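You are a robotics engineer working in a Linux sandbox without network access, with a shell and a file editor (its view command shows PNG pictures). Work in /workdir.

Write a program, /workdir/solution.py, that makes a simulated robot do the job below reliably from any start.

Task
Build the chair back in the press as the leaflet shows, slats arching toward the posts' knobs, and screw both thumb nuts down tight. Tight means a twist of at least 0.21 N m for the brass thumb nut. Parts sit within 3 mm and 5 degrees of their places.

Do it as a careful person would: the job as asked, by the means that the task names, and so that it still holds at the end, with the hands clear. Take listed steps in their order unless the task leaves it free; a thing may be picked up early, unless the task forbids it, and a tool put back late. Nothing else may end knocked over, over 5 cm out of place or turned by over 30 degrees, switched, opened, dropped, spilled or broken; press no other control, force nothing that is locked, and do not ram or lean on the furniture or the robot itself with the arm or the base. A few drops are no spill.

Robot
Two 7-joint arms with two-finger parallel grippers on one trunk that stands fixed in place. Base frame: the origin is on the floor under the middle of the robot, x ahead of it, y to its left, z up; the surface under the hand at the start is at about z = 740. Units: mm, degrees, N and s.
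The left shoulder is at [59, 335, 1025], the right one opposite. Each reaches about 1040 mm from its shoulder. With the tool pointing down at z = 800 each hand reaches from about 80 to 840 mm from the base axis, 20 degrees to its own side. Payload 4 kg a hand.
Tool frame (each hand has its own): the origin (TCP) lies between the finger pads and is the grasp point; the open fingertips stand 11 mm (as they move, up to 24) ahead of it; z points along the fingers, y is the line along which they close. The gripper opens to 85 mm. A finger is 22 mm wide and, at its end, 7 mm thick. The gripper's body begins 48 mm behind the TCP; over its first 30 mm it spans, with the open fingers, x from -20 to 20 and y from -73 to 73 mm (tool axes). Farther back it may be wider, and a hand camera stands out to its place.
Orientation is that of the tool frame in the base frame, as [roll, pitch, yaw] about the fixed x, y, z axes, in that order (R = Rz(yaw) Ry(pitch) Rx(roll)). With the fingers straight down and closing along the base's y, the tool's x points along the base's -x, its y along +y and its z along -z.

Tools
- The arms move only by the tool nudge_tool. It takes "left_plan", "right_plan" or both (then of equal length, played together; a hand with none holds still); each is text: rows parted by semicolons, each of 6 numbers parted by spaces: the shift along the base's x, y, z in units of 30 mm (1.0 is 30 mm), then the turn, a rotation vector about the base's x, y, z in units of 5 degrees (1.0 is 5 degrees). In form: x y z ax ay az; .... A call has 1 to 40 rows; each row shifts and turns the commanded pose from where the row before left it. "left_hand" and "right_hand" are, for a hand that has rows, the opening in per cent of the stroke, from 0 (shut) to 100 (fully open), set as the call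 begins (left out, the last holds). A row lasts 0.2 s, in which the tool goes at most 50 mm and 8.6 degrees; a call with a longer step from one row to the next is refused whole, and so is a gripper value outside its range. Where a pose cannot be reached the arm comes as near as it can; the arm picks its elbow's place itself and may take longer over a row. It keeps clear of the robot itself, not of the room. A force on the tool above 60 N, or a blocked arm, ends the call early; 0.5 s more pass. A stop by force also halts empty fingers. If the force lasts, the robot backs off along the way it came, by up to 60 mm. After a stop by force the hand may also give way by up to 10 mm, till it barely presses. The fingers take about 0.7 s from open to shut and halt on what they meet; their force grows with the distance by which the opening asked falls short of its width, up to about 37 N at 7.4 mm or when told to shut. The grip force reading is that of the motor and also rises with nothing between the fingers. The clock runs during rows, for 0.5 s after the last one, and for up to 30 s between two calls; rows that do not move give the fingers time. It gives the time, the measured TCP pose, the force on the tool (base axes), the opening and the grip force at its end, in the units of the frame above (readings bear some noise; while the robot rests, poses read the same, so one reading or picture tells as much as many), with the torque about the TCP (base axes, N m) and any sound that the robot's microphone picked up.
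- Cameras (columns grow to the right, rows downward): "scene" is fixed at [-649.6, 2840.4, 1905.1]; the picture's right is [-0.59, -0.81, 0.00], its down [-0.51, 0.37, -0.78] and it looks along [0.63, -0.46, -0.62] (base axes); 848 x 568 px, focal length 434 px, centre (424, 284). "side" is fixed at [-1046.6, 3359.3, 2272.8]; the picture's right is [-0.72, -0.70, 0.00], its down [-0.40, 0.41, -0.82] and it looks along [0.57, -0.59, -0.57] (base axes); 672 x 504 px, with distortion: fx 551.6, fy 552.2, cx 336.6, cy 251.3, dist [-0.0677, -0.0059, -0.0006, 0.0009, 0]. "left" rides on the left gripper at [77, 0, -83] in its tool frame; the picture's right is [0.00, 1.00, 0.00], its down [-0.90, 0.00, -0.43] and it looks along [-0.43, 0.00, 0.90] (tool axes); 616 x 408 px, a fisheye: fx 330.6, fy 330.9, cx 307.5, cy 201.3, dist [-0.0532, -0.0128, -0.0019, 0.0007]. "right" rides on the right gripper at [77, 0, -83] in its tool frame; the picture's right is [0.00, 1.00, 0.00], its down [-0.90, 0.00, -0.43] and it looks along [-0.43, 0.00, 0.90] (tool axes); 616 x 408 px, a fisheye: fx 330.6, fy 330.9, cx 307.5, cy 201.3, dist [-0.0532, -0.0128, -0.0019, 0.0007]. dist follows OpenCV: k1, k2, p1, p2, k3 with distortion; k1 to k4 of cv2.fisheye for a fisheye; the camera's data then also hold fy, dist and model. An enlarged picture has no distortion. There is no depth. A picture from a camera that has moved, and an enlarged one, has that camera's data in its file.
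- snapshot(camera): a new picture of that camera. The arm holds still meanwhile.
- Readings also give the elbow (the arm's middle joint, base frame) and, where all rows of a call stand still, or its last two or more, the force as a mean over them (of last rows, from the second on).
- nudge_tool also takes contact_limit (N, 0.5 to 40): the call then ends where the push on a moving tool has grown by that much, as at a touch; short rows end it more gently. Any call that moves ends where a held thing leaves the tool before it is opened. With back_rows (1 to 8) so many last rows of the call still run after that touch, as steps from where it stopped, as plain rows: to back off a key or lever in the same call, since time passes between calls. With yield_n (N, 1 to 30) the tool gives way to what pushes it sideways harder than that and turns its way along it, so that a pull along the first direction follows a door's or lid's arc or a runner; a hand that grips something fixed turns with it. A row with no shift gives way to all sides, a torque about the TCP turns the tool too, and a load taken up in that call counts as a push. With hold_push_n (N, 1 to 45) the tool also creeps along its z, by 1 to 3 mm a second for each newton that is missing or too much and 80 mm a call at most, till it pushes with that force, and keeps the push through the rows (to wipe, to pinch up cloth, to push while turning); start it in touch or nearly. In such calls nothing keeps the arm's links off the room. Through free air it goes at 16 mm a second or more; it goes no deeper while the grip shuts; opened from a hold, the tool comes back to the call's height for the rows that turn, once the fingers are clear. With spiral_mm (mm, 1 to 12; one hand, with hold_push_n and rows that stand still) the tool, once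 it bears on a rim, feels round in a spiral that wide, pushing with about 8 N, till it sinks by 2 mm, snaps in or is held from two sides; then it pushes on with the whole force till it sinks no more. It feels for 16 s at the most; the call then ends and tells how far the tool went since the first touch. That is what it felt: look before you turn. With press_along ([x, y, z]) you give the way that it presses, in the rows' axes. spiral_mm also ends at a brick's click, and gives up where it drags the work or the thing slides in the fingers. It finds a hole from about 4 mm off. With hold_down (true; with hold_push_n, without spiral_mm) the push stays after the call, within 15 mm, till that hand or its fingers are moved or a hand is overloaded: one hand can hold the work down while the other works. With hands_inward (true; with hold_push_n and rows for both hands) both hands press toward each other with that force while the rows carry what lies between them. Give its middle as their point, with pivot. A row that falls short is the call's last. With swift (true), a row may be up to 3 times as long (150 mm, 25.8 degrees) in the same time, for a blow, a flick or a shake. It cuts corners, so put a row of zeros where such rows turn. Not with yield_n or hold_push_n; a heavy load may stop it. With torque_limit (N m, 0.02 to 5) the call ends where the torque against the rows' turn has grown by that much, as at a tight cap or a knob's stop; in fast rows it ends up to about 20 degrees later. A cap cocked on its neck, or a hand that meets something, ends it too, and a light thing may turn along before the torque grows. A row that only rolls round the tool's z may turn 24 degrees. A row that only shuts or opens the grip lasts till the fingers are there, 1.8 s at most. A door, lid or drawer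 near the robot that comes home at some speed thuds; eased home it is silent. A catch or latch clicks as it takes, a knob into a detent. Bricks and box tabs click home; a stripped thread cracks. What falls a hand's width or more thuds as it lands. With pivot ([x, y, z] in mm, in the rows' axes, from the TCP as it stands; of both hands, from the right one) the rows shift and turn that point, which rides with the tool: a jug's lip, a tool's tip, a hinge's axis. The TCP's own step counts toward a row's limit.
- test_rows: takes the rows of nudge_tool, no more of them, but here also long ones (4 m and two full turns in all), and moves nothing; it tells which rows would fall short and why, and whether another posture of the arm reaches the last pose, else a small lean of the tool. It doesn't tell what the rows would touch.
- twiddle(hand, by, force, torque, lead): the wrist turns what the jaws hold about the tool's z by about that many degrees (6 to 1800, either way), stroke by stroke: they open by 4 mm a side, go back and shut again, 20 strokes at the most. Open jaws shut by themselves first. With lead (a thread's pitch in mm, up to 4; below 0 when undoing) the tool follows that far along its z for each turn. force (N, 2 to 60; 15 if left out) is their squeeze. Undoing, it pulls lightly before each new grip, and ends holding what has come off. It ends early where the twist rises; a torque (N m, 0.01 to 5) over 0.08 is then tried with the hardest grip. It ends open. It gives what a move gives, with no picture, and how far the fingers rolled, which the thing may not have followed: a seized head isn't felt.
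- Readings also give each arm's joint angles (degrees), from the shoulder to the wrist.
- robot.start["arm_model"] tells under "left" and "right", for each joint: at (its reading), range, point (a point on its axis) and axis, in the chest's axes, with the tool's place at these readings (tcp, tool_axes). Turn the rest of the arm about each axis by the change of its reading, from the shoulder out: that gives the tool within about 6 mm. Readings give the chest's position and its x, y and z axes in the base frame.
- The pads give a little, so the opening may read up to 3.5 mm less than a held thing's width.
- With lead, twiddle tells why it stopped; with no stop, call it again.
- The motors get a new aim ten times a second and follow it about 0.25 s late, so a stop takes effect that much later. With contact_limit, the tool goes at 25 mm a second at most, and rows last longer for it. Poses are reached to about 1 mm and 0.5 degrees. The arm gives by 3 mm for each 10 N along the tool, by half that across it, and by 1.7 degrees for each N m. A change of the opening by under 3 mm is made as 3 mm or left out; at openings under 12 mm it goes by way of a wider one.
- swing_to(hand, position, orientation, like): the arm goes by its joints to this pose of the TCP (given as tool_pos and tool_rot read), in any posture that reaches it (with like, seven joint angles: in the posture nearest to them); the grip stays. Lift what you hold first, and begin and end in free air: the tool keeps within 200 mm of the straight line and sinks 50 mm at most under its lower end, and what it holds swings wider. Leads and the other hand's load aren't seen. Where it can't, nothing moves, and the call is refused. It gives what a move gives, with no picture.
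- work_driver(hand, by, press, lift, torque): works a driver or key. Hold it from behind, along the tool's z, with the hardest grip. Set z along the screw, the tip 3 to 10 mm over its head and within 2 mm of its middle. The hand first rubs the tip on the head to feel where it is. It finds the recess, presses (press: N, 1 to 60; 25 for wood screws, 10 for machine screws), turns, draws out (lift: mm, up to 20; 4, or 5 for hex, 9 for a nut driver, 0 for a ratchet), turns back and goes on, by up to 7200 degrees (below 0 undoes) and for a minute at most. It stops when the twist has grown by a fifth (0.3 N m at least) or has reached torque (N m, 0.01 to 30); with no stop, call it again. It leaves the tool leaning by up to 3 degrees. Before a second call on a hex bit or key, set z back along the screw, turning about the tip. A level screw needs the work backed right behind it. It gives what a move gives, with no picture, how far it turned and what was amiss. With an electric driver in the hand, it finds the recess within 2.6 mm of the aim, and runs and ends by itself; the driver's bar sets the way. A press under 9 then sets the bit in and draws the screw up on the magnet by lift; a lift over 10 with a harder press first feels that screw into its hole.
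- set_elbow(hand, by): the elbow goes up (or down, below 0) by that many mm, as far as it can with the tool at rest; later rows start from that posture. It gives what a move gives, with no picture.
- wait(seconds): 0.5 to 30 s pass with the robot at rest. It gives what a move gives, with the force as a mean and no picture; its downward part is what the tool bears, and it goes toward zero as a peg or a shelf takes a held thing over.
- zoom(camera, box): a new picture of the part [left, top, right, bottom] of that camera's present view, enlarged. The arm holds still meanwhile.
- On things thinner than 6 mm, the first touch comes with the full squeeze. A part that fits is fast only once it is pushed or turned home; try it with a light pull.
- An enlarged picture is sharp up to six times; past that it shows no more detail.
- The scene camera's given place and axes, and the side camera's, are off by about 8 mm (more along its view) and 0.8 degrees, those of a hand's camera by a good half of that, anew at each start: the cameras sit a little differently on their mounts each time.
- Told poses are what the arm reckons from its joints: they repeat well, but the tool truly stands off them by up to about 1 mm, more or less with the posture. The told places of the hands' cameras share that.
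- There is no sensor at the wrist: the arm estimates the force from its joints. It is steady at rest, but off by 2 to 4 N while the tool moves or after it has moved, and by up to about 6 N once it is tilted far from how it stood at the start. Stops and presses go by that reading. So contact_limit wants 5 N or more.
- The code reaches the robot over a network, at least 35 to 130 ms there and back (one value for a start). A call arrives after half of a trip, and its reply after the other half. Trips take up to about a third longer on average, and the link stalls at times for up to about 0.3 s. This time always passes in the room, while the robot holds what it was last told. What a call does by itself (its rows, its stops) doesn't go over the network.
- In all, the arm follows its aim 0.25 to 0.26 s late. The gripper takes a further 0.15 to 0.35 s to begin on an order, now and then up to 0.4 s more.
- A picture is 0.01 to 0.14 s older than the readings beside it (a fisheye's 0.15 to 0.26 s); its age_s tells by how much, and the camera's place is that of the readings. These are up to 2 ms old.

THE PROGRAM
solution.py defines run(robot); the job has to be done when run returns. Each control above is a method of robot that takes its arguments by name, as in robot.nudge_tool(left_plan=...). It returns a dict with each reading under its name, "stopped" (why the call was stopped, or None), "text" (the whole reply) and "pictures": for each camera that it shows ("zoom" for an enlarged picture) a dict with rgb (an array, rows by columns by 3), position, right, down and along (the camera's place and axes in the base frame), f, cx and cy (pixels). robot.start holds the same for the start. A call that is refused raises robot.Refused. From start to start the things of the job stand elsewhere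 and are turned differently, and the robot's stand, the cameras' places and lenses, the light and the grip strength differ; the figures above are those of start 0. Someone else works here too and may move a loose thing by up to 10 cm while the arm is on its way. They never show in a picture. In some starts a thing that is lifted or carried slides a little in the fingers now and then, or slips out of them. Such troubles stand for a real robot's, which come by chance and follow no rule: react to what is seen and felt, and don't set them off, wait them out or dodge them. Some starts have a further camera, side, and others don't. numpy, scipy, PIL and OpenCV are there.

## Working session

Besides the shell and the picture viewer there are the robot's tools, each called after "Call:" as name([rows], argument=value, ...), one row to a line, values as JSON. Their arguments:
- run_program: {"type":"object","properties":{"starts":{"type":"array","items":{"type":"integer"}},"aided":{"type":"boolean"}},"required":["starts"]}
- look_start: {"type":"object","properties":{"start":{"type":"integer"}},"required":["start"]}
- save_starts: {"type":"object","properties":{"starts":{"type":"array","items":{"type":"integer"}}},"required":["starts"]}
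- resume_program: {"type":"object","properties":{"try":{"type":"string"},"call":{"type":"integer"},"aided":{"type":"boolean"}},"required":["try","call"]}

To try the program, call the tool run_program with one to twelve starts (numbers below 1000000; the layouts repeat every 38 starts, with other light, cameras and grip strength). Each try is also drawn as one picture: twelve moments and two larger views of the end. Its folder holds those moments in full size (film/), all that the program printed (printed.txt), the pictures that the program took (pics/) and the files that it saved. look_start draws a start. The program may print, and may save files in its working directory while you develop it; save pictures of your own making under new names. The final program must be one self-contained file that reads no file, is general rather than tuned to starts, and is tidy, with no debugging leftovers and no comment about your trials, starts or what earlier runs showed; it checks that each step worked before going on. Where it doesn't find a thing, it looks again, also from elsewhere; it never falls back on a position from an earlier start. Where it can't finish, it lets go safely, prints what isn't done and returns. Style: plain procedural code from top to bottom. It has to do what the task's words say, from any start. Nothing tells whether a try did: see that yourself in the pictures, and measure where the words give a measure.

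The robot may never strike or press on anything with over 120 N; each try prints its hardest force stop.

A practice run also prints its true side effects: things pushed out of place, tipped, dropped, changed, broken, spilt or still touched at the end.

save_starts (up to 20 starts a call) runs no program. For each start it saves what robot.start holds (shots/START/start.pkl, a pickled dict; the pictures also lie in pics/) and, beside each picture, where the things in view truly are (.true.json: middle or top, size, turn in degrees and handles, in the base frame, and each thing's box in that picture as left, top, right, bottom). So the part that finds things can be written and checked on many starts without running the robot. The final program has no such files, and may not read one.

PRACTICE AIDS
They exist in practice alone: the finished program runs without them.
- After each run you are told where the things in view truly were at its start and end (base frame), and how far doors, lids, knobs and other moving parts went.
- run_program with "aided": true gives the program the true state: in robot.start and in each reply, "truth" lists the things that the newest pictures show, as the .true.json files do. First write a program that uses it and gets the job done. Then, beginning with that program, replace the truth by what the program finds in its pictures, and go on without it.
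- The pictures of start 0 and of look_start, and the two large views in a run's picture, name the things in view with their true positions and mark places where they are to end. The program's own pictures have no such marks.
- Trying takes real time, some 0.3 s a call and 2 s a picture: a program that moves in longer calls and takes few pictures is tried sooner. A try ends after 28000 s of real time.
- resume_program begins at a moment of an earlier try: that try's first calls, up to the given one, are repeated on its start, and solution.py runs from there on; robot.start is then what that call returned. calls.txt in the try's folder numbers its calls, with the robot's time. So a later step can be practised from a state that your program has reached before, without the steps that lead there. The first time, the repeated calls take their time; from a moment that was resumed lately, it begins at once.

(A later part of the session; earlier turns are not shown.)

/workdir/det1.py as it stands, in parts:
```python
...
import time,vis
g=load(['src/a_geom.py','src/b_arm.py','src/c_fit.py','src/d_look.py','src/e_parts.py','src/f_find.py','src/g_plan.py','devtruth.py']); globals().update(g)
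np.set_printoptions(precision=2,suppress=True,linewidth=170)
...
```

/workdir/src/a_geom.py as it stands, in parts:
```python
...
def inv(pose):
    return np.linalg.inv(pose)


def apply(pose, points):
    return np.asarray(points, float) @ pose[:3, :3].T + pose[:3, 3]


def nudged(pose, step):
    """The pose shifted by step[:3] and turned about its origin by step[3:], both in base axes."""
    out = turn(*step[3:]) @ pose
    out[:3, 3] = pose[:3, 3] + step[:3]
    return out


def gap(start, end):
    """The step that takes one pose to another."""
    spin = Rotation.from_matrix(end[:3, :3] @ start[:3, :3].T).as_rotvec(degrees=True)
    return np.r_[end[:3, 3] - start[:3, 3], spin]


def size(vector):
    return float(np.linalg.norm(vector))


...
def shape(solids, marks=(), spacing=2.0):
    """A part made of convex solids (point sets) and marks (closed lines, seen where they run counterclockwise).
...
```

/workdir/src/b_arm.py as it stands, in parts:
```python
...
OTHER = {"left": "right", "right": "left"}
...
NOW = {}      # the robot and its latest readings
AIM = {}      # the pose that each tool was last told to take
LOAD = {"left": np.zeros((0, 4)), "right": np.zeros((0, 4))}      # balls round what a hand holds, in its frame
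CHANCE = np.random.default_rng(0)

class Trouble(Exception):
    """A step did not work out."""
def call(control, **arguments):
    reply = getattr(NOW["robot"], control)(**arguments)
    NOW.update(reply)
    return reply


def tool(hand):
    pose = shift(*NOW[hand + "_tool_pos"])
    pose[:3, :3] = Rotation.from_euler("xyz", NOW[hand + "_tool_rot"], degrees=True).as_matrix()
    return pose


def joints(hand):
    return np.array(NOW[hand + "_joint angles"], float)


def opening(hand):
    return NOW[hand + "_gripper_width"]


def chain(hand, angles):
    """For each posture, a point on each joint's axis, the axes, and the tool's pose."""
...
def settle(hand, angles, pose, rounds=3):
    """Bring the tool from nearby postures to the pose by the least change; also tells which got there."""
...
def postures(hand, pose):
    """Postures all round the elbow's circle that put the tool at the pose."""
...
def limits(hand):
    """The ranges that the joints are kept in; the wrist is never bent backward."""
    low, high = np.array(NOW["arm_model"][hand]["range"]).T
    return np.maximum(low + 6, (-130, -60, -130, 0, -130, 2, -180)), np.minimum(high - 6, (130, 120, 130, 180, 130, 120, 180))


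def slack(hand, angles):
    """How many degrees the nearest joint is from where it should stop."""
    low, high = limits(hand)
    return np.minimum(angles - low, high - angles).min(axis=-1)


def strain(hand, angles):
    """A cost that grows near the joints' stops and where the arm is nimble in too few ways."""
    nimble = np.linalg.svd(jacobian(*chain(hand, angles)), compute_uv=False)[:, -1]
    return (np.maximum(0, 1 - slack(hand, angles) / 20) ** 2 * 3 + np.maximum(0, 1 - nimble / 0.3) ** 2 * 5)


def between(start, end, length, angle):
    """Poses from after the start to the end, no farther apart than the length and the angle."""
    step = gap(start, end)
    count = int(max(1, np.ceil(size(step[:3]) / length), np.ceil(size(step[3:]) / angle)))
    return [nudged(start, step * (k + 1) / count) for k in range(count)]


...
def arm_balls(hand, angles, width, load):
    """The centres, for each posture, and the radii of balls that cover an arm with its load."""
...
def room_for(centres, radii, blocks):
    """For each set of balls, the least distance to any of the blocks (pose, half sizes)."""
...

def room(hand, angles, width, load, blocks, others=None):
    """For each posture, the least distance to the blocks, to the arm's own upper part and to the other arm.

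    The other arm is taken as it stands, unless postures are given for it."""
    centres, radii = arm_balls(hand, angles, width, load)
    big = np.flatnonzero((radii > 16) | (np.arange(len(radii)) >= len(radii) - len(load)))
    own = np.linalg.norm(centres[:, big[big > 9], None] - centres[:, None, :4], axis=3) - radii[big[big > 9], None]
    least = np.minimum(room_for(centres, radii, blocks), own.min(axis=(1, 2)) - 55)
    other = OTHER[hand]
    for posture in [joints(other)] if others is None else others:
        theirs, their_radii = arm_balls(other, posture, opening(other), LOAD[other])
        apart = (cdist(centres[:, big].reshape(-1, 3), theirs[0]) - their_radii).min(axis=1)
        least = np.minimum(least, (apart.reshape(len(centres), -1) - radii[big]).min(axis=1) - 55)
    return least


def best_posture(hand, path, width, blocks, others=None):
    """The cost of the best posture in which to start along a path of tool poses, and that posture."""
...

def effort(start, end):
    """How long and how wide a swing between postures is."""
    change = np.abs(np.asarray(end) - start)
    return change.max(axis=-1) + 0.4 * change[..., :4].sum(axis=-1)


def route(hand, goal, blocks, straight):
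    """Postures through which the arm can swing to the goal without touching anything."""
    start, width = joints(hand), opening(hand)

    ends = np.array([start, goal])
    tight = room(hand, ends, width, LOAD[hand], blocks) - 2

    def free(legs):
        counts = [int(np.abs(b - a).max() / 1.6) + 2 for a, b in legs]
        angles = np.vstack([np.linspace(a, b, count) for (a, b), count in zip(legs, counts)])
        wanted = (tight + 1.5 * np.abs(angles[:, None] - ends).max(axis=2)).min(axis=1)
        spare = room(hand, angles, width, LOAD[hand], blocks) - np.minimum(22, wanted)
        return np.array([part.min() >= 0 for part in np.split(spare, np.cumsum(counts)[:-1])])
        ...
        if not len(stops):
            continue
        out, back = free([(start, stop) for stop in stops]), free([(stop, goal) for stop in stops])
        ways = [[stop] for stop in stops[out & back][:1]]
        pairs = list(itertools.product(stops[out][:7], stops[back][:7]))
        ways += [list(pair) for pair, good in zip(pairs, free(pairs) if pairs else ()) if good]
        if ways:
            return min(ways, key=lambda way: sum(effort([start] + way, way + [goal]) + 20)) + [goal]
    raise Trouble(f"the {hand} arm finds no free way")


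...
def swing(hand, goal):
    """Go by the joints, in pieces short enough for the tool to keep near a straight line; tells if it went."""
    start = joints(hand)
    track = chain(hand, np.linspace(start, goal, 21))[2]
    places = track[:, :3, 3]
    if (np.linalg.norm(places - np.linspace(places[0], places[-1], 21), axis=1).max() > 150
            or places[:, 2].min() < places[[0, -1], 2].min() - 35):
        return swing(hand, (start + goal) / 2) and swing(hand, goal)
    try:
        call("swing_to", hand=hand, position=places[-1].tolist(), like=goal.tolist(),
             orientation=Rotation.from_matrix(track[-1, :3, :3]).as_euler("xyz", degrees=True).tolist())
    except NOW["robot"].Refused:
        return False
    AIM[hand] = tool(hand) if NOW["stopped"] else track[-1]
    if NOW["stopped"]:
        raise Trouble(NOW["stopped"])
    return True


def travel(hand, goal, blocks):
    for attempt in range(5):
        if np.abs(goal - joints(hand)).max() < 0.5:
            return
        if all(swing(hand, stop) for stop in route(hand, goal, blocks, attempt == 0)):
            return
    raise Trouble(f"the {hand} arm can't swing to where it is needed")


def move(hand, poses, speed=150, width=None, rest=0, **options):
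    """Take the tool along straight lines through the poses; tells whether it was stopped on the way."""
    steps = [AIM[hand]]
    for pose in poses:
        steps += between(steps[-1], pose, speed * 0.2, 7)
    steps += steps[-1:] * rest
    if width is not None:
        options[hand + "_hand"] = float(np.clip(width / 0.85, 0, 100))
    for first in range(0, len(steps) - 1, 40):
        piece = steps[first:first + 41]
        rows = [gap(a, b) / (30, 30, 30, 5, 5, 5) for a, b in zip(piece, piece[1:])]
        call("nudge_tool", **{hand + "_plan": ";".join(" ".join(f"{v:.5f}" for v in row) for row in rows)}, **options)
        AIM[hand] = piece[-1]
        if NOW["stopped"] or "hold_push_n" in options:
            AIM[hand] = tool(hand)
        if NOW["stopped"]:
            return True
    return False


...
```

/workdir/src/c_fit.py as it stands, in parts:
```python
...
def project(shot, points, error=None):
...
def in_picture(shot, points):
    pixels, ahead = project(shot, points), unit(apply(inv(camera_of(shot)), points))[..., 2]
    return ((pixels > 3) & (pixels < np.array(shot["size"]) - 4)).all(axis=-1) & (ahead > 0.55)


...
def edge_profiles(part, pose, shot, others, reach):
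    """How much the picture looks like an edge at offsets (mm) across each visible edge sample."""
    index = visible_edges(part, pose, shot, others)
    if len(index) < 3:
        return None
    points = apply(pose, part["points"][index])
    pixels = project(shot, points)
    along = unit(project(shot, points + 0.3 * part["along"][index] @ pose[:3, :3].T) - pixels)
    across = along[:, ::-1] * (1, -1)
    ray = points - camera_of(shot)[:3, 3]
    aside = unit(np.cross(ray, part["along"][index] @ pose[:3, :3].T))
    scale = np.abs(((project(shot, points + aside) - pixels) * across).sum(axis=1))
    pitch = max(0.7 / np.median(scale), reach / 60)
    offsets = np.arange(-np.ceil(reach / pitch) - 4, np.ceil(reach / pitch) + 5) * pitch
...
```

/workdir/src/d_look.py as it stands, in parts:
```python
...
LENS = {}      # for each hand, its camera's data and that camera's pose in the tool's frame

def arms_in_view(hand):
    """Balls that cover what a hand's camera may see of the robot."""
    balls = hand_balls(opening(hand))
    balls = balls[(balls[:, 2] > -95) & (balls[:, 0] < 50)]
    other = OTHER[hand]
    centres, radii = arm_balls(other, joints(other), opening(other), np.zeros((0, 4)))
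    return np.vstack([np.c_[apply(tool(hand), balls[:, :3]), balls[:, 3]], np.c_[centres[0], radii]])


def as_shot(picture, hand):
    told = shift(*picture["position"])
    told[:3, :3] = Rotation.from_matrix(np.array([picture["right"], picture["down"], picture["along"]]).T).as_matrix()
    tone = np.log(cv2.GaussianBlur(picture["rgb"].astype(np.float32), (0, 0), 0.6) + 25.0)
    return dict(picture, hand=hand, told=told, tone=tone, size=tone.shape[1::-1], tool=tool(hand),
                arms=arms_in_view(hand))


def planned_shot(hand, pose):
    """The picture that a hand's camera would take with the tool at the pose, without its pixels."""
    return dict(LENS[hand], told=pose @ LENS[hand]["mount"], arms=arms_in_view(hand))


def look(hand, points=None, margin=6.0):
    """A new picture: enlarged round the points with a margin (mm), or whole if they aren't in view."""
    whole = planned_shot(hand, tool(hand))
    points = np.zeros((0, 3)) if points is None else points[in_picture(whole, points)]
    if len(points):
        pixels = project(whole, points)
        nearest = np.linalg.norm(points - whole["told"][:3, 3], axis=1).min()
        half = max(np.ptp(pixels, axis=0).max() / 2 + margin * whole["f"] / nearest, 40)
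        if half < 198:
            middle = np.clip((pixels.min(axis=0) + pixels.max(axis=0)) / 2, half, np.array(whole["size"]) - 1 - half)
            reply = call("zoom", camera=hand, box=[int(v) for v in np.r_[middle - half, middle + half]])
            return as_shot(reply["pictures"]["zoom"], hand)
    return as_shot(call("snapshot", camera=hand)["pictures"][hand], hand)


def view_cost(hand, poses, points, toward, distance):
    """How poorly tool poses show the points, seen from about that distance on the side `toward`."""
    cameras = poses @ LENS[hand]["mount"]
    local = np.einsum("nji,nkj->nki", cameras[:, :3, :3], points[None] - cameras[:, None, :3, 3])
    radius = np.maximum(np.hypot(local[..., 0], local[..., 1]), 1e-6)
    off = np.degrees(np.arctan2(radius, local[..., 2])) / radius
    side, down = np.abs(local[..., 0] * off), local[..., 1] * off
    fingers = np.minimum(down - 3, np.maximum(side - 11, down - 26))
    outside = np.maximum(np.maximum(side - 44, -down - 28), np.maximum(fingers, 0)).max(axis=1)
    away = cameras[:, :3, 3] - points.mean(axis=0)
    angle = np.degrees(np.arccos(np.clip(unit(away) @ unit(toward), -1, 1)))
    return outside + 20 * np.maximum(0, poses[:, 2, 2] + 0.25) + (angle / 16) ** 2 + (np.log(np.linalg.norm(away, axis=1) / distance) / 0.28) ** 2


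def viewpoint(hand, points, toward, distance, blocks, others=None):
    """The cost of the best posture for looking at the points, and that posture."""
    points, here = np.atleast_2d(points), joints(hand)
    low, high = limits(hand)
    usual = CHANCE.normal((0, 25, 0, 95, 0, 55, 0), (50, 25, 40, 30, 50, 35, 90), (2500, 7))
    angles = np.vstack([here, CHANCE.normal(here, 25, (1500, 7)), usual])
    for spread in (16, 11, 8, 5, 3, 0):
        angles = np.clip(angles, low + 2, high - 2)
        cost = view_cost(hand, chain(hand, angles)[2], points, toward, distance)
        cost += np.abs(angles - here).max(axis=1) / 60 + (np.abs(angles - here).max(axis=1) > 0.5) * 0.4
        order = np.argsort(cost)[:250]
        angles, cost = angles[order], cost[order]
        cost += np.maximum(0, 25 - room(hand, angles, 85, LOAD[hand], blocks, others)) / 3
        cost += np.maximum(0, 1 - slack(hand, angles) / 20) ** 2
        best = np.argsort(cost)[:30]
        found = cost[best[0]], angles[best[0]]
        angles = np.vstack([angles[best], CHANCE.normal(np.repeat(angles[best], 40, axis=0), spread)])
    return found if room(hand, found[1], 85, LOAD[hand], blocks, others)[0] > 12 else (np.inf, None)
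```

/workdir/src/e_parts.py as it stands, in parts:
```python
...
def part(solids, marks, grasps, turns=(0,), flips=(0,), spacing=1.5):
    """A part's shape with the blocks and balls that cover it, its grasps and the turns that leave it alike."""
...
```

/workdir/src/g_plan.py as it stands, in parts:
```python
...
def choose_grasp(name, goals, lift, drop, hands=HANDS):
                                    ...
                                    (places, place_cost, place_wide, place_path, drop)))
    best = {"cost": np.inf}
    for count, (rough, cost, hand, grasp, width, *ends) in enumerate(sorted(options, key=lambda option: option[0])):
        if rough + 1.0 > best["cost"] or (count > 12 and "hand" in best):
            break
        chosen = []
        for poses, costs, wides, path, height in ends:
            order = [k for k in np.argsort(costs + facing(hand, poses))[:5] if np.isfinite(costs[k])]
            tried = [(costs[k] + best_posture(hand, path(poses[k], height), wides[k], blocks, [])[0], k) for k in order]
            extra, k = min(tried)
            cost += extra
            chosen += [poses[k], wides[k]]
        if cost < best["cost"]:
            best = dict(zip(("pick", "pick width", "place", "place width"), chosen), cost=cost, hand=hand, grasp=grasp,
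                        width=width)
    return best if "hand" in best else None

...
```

```bash
cd /workdir && python3 - <<'E'
s=open('src/b_arm.py').read()
a=s.index('def room(hand'); b=s.index('def effort(')
s=s[:a]+'''def apart(hand, angles, width, load, others):
    """For each posture, the least distance to the other arm in any of its postures."""
    centres, radii = arm_balls(hand, angles, width, load)
    big = (radii > 16) | (np.arange(len(radii)) >= len(radii) - len(load))
    least = np.full(len(centres), 200.0)
    for posture in others:
        theirs, their_radii = arm_balls(OTHER[hand], posture, opening(OTHER[hand]), LOAD[OTHER[hand]])
        distance = (cdist(centres[:, big].reshape(-1, 3), theirs[0]) - their_radii).min(axis=1)
        least = np.minimum(least, (distance.reshape(len(centres), -1) - radii[big]).min(axis=1) - 55)
    return least


def room(hand, angles, width, load, blocks, others=None):
    """For each posture, the least distance to the blocks, to the arm's own upper part and to the other arm.

    The other arm is taken as it stands, unless postures are given for it."""
    centres, radii = arm_balls(hand, angles, width, load)
    big = np.flatnonzero((radii > 16) | (np.arange(len(radii)) >= len(radii) - len(load)))[10:]
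    own = np.linalg.norm(centres[:, big, None] - centres[:, None, :4], axis=3) - radii[big, None]
    return np.min([room_for(centres, radii, blocks), own.min(axis=(1, 2)) - 55,
                   apart(hand, angles, width, load, [joints(OTHER[hand])] if others is None else others)], axis=0)


def tracks_along(hand, angles, path, width, blocks):
    """For those postures from which the tool can follow the path: how the joints would go, and the strain."""
    tracks, cost = angles[:, None], np.zeros(len(angles))
    for pose in [path[0]] + [pose for a, b in zip(path, path[1:]) for pose in between(a, b, 35, 8)]:
        if len(tracks):
            angles, there = settle(hand, tracks[:, -1], pose)
            keep = there & (slack(hand, angles) > 0) & (room(hand, angles, width, NOTHING, blocks, []) > 0)
            cost = np.maximum(cost, strain(hand, angles))[keep]
            tracks = np.concatenate([tracks, angles[:, None]], axis=1)[keep]
    return tracks, cost


def can_follow(hand, path, width, blocks):
    return len(tracks_along(hand, joints(hand)[None], [tool(hand)] + path, width, blocks)[0]) > 0


def best_track(hand, path, width, blocks):
    """The cost of the best way for the joints to take the tool along a path, and their postures on it."""
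    tracks, cost = tracks_along(hand, postures(hand, path[0]), path, width, blocks)
    if not len(tracks):
        return np.inf, None
    first = tracks[:, 0]
    centres, radii = arm_balls(hand, first, width, NOTHING)
    cost = cost + np.maximum(0, 1 - room_for(centres[:, :12], radii[:12], blocks) / 60) ** 2 * 2
    cost = cost + np.abs(first - joints(hand)).max(axis=1) / 120 + ((first[:, 0::2] / 130) ** 2).sum(axis=1) / 2
    return cost.min(), tracks[np.argmin(cost)]


'''+s[b:]
s=s.replace('''LOAD = {"left": np.zeros((0, 4)), "right": np.zeros((0, 4))}      # balls round what a hand holds, in its frame
''','''NOTHING = np.zeros((0, 4))
LOAD = {"left": NOTHING, "right": NOTHING}      # balls round what a hand holds, in its frame
''')
s=s.replace('''def route(hand, goal, blocks, straight):
    """Postures through which the arm can swing to the goal without touching anything."""
    start, width = joints(hand), opening(hand)

''','''def route(hand, goal, blocks, straight):
    """Postures through which the arm can swing to the goal without touching anything, or None."""
    start, width = joints(hand), opening(hand)
''')
s=s.replace('''    raise Trouble(f"the {hand} arm finds no free way")
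''','''    return None
''')
a=s.index('def travel('); b=s.index('def move(')
s=s[:a]+'''def travel(hand, goal, blocks):
    """Swing to a posture; tells whether a way there was found."""
    for attempt in range(5):
        if np.abs(goal - joints(hand)).max() < 0.5:
            return True
        stops = route(hand, goal, blocks, attempt == 0)
        if stops is None:
            break
        if all(swing(hand, stop) for stop in stops):
            return not move(hand, [], rest=1)
    return False


'''+s[b:]
s=s.replace('steps += between(steps[-1], pose, speed * 0.2, 7)','steps += between(steps[-1], pose, speed * 0.2, 8.5)')
s=s.replace('''        if NOW["stopped"] or "hold_push_n" in options:
            AIM[hand] = tool(hand)
        if NOW["stopped"]:
            return True
''','''        if NOW["stopped"]:
            AIM[hand] = tool(hand)
            return True
''')
s+='''

def move_exactly(hand, pose, span):
    """Take the tool to a pose, and make up for what it falls short by at the far end of a span."""
    move(hand, [pose], 80, rest=1)
    for _ in range(2):
        short = gap(tool(hand), pose)
        if size(short[:3]) + np.radians(size(short[3:])) * span > 0.7:
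            move(hand, [nudged(AIM[hand], 0.8 * short)], rest=1)
'''
open('src/b_arm.py','w').write(s)

s=open('src/d_look.py').read()
s=s.replace('''def arms_in_view(hand):
    """Balls that cover what a hand's camera may see of the robot."""''','''def arms_in_view(hand, pose):
    """Balls that cover what a hand's camera may see of the robot with the tool at the pose."""''')
s=s.replace('np.c_[apply(tool(hand), balls[:, :3]), balls[:, 3]]','np.c_[apply(pose, balls[:, :3]), balls[:, 3]]').replace('np.zeros((0, 4))','NOTHING')
s=s.replace('''    return dict(picture, hand=hand, told=told, tone=tone, size=tone.shape[1::-1], tool=tool(hand),
                arms=arms_in_view(hand))''','''    return dict(picture, hand=hand, told=told, tone=tone, size=tone.shape[1::-1], tool=tool(hand),
                arms=arms_in_view(hand, tool(hand)))''')
s=s.replace('''def planned_shot(hand, pose):
    """The picture that a hand's camera would take with the tool at the pose, without its pixels."""
    return dict(LENS[hand], told=pose @ LENS[hand]["mount"], arms=arms_in_view(hand))
''','''def planned_shot(hand, pose=None):
    """Without its pixels, the picture that a hand's camera would take with the tool here or at the pose."""
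    pose = tool(hand) if pose is None else pose
    return dict(LENS[hand], told=pose @ LENS[hand]["mount"], arms=arms_in_view(hand, pose))
''')
a=s.index('def look('); b=s.index('def view_cost')
s=s[:a]+'''def snapshot(hand):
    return as_shot(call("snapshot", camera=hand)["pictures"][hand], hand)


def enlarge(hand, points, margin=8.0):
    """Enlarged pictures of those of the points that are in view, with a margin (mm) round them."""
    whole = planned_shot(hand)
    points = points[in_picture(whole, points)]
    if not len(points):
        return []
    pixels = project(whole, points)
    spans, middle = np.ptp(pixels, axis=0), (pixels.min(axis=0) + pixels.max(axis=0)) / 2
    if spans.max() > 300:
        side = (pixels > middle)[:, np.argmax(spans)]
        return enlarge(hand, points[side], margin) + enlarge(hand, points[~side], margin)
    nearest = np.linalg.norm(points - whole["told"][:3, 3], axis=1).min()
    half = np.clip(spans.max() / 2 + margin * whole["f"] / nearest, 45, min(whole["size"]) / 2 - 2)
    middle = np.clip(middle, half, np.array(whole["size"]) - 1 - half)
    reply = call("zoom", camera=hand, box=[int(v) for v in np.r_[middle - half, middle + half]])
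    return [as_shot(reply["pictures"]["zoom"], hand)]


'''+s[b:]
a=s.index('def viewpoint')
s=s[:a]+'''def viewpoint(hand, points, toward, distance, blocks, others):
    """The best posture for looking at the points, clear of the other arm in the given postures, or None."""
    here, (low, high) = joints(hand), limits(hand)
    usual = CHANCE.normal((0, 25, 0, 95, 0, 55, 0), (50, 25, 40, 30, 50, 35, 90), (2500, 7))
    angles = np.vstack([here, CHANCE.normal(here, 25, (1500, 7)), usual])
    for spread in (16, 11, 8, 5, 3, 0):
        angles = np.clip(angles, low + 2, high - 2)
        cost = view_cost(hand, chain(hand, angles)[2], points, toward, distance)
        cost += np.abs(angles - here).max(axis=1) / 60 + (np.abs(angles - here).max(axis=1) > 0.5) * 0.4
        order = np.argsort(cost)[:250]
        angles, cost = angles[order], cost[order]
        cost += np.maximum(0, 30 - room(hand, angles, 85, NOTHING, blocks, [])) / 2
        cost += np.maximum(0, 45 - apart(hand, angles, 85, NOTHING, others)) / 3
        cost += np.maximum(0, 1 - slack(hand, angles) / 20) ** 2
        best = angles[np.argsort(cost)[:30]]
        angles = np.vstack([best, CHANCE.normal(np.repeat(best, 40, axis=0), spread)])
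    return best[0] if room(hand, best[0], 85, NOTHING, blocks, others)[0] > 15 else None
'''
open('src/d_look.py','w').write(s)

s=open('src/g_plan.py').read()
s=s.replace('best_posture(hand, path(poses[k], height), wides[k], blocks, [])','best_track(hand, path(poses[k], height), wides[k], blocks)')
open('src/g_plan.py','w').write(s)
s=open('src/a_geom.py').read()
s+='''

def joined(things, radius=np.inf):
    """Several parts (shape, pose) as one, with only those edges that lie within a radius of its origin."""
    out = {key: np.vstack([part[key] @ pose[:3, :3].T for part, pose in things]) for key in ("along", "one", "two")}
    out["points"] = np.vstack([apply(pose, part["points"]) for part, pose in things])
    out["sharp"] = np.hstack([part["sharp"] for part, _ in things])
    out = {key: rows[np.linalg.norm(out["points"], axis=1) < radius] for key, rows in out.items()}
    return dict(out, planes=[planes @ inv(pose) for part, pose in things for planes in part["planes"]])
'''
open('src/a_geom.py','w').write(s)
E
sed -n 1,20p src/g_plan.py
```

```text
# ---------------------------------------------------------------- choosing a grasp

THINGS = {}      # name -> pose of each thing whose place is known; a name begins with the thing's kind
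BACK_OFF = 70.0


def part_of(name):
    return PARTS[name.split()[0]]


def blocks_but(*names):
    """What the arms must keep clear of: the room round the press, and all known things but the named ones."""
    press = THINGS["press"]
    fixed = [block(-345, 600, -600, 1500, -120, 1.2), block(-1500, 1500, -700, -486, -700, 1500),
             block(105, 330, -360, 200, 0, 280), block(330, 500, -700, 1500, 0, 1500),
             block(-330, 330, 545, 1300, 0, 330)]
    out = [(press @ pose, half) for pose, half in fixed] + [block(-260, -110, -90, 90, 0, 2200)]
    return out + [(THINGS[name] @ pose, half) for name in THINGS if name not in names
                  for pose, half in part_of(name)["blocks"]]
```

```bash
cd /workdir && ls -la . src && cat mk.py && cat src/a_geom.py
```

```text
.:
total 232
drwxr-xr-x  8 agent agent  4096 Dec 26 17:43 .
drwxr-xr-x 22 root  root   4096 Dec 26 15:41 ..
-rw-r--r--  1 agent agent  1427 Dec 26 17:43 cal1.py
-rw-r--r--  1 agent agent  1564 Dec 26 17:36 col.py
-rw-r--r--  1 agent agent   779 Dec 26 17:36 col2.py
-rw-r--r--  1 agent agent  1449 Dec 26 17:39 det1.py
-rw-r--r--  1 agent agent  3624 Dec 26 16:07 devlib.py
-rw-r--r--  1 agent agent  1579 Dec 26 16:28 devtruth.py
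-rw-r--r--  1 agent agent  2707 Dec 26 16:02 dimfit.py
-rw-r--r--  1 agent agent  1376 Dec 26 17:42 dv.py
-rw-r--r--  1 agent agent   568 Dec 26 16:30 e1.py
-rw-r--r--  1 agent agent  1029 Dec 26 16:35 e2.py
-rw-r--r--  1 agent agent   785 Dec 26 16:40 e3.py
-rw-r--r--  1 agent agent   655 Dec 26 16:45 e4.py
-rw-r--r--  1 agent agent  1158 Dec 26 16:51 e5.py
-rw-r--r--  1 agent agent   687 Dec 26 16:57 e6.py
-rw-r--r--  1 agent agent  1216 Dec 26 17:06 e7.py
-rw-r--r--  1 agent agent  1092 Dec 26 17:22 e8.py
-rw-r--r--  1 agent agent  1870 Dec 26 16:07 exp.py
-rw-r--r--  1 agent agent  3837 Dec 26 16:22 exp2.py
-rw-r--r--  1 agent agent  2875 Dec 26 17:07 exp3.py
-rw-r--r--  1 agent agent  1478 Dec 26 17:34 fing.py
-rw-r--r--  1 agent agent  2630 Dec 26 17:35 fing2.py
-rw-r--r--  1 agent agent  2883 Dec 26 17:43 fing3.py
-rw-r--r--  1 agent agent  1495 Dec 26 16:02 geo1.py
-rw-r--r--  1 agent agent   562 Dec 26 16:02 geo2.py
-rw-r--r--  1 agent agent  2533 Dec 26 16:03 geo3.py
-rw-r--r--  1 agent agent  1530 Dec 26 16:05 ik1.py
-rw-r--r--  1 agent agent   149 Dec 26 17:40 mk.py
-rw-r--r--  1 agent agent  1172 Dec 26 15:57 mm.py
-rw-r--r--  1 agent agent   500 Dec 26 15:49 mont.py
drwxr-xr-x  2 agent agent  4096 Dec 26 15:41 pics
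drwxr-xr-x 31 agent agent  4096 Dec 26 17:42 runs
-rw-r--r--  1 agent agent  1879 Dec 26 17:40 s1.py
drwxr-xr-x 42 agent agent  4096 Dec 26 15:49 shots
-rw-r--r--  1 agent agent 50341 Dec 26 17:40 solution.py
drwxr-xr-x  2 agent agent  4096 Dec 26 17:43 src
drwxr-xr-x  3 agent agent  4096 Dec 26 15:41 start0
-rw-r--r--  1 agent agent   608 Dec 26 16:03 t1.py
-rw-r--r--  1 agent agent  1107 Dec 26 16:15 t2.py
-rw-r--r--  1 agent agent  1348 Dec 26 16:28 t3.py
-rw-r--r--  1 agent agent   615 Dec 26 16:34 t4.py
-rw-r--r--  1 agent agent   701 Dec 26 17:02 t5.py
-rw-r--r--  1 agent agent   479 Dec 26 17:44 tmp1.py
drwxr-xr-x  2 agent agent  4096 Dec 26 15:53 v
-rw-r--r--  1 agent agent  1473 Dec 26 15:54 vis.py

src:
total 84
drwxr-xr-x 2 agent agent  4096 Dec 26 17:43 .
drwxr-xr-x 8 agent agent  4096 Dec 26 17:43 ..
-rw-r--r-- 1 agent agent  4590 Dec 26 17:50 a_geom.py
-rw-r--r-- 1 agent agent 15696 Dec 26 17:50 b_arm.py
-rw-r--r-- 1 agent agent  8750 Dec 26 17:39 c_fit.py
-rw-r--r-- 1 agent agent  4515 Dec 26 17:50 d_look.py
-rw-r--r-- 1 agent agent  6064 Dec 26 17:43 e_parts.py
-rw-r--r-- 1 agent agent  4902 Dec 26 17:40 f_find.py
-rw-r--r-- 1 agent agent  4683 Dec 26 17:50 g_plan.py
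-rw-r--r-- 1 agent agent  3019 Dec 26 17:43 h_survey.py
-rw-r--r-- 1 agent agent  1380 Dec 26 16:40 z_log.py
import sys,glob
src=''.join(open(f).read().rstrip()+'\n\n\n' for f in sorted(glob.glob('src/*.py'))+sys.argv[1:])
open('solution.py','w').write(src)
import itertools

import cv2
import numpy as np
from scipy.ndimage import gaussian_filter1d
from scipy.spatial import ConvexHull
from scipy.spatial.distance import cdist
from scipy.spatial.transform import Rotation

# ---------------------------------------------------------------- poses (4x4, mm and degrees)

UP = np.array([0.0, 0.0, 1.0])


def frame(at=(0, 0, 0), turn=(0, 0, 0)):
    pose = np.eye(4)
    pose[:3, :3] = Rotation.from_rotvec(np.radians(turn)).as_matrix()
    pose[:3, 3] = at
    return pose


def shift(x=0.0, y=0.0, z=0.0):
    return frame((x, y, z))


def turn(x=0.0, y=0.0, z=0.0):
    return frame(turn=(x, y, z))


def inv(pose):
    return np.linalg.inv(pose)


def apply(pose, points):
    return np.asarray(points, float) @ pose[:3, :3].T + pose[:3, 3]


def nudged(pose, step):
    """The pose shifted by step[:3] and turned about its origin by step[3:], both in base axes."""
    out = turn(*step[3:]) @ pose
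    out[:3, 3] = pose[:3, 3] + step[:3]
    return out


def gap(start, end):
    """The step that takes one pose to another."""
    spin = Rotation.from_matrix(end[:3, :3] @ start[:3, :3].T).as_rotvec(degrees=True)
    return np.r_[end[:3, 3] - start[:3, 3], spin]


def size(vector):
    return float(np.linalg.norm(vector))


def unit(vectors):
    vectors = np.asarray(vectors, float)
    return vectors / np.maximum(np.linalg.norm(vectors, axis=-1, keepdims=True), 1e-9)


def yaw_of(pose):
    return float(np.degrees(np.arctan2(pose[1, 0], pose[0, 0])))


def tilt_of(pose):
    return float(np.degrees(np.arccos(np.clip(pose[2, 2], -1, 1))))


def aim(at, heading, pitch):
    """A tool pose whose fingers point `pitch` off straight down toward `heading`, camera on top."""
    return frame(at) @ turn(z=heading) @ turn(y=-pitch) @ turn(x=180)


# ---------------------------------------------------------------- shapes of the parts


def box(x0, x1, y0, y1, z0, z1):
    return np.array(list(itertools.product((x0, x1), (y0, y1), (z0, z1))), float)


def ring(radius, z, x=0.0, y=0.0, sides=24):
    angle = np.arange(sides) * 2 * np.pi / sides
    return np.c_[x + radius * np.cos(angle), y + radius * np.sin(angle), np.full(sides, z)]


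def lathe(profile, x=0.0, y=0.0, sides=24):
    return np.vstack([ring(radius, z, x, y, sides) for radius, z in profile])


def rectangle(half_x, half_y, z, x=0.0, y=0.0):
    return np.array([[x + a * half_x, y + b * half_y, z] for a, b in ((1, 1), (-1, 1), (-1, -1), (1, -1))])


def shape(solids, marks=(), spacing=2.0):
    """A part made of convex solids (point sets) and marks (closed lines, seen where they run counterclockwise).

    Its edges are kept as sample points, each with the edge's direction and the normals of the two
    faces that meet there."""
    planes, edges = [], []
    for points in solids:
        hull = ConvexHull(points)
        planes.append(np.unique(hull.equations.round(6), axis=0))
        for face, (corners, neighbours) in enumerate(zip(hull.simplices, hull.neighbors)):
            for k, other in enumerate(neighbours):
                one, two = hull.equations[face, :3], hull.equations[other, :3]
                if other > face and one @ two < 0.99995:
                    edges.append((points[corners[k - 1]], points[corners[k - 2]], one, two, one @ two < 0.88))
    for line in marks:
        normal = unit(np.cross(line[1] - line[0], line[2] - line[1]))
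        edges += [(a, b, normal, normal, True) for a, b in zip(line, np.roll(line, 1, axis=0))]
    rows = []
    for a, b, one, two, sharp in edges:
        length = size(b - a)
        count = int(np.clip(round(length / spacing), 1, 12 + length / spacing / 3))
        rows += [np.r_[a + (b - a) * (k + 0.5) / count, (b - a) / length, one, two, sharp] for k in range(count)]
    rows = np.array(rows)
    return {"solids": solids, "planes": planes, "points": rows[:, :3], "along": rows[:, 3:6],
            "one": rows[:, 6:9], "two": rows[:, 9:12], "sharp": rows[:, 12] > 0}


def joined(things, radius=np.inf):
    """Several parts (shape, pose) as one, with only those edges that lie within a radius of its origin."""
    out = {key: np.vstack([part[key] @ pose[:3, :3].T for part, pose in things]) for key in ("along", "one", "two")}
    out["points"] = np.vstack([apply(pose, part["points"]) for part, pose in things])
    out["sharp"] = np.hstack([part["sharp"] for part, _ in things])
    out = {key: rows[np.linalg.norm(out["points"], axis=1) < radius] for key, rows in out.items()}
    return dict(out, planes=[planes @ inv(pose) for part, pose in things for planes in part["planes"]])
```

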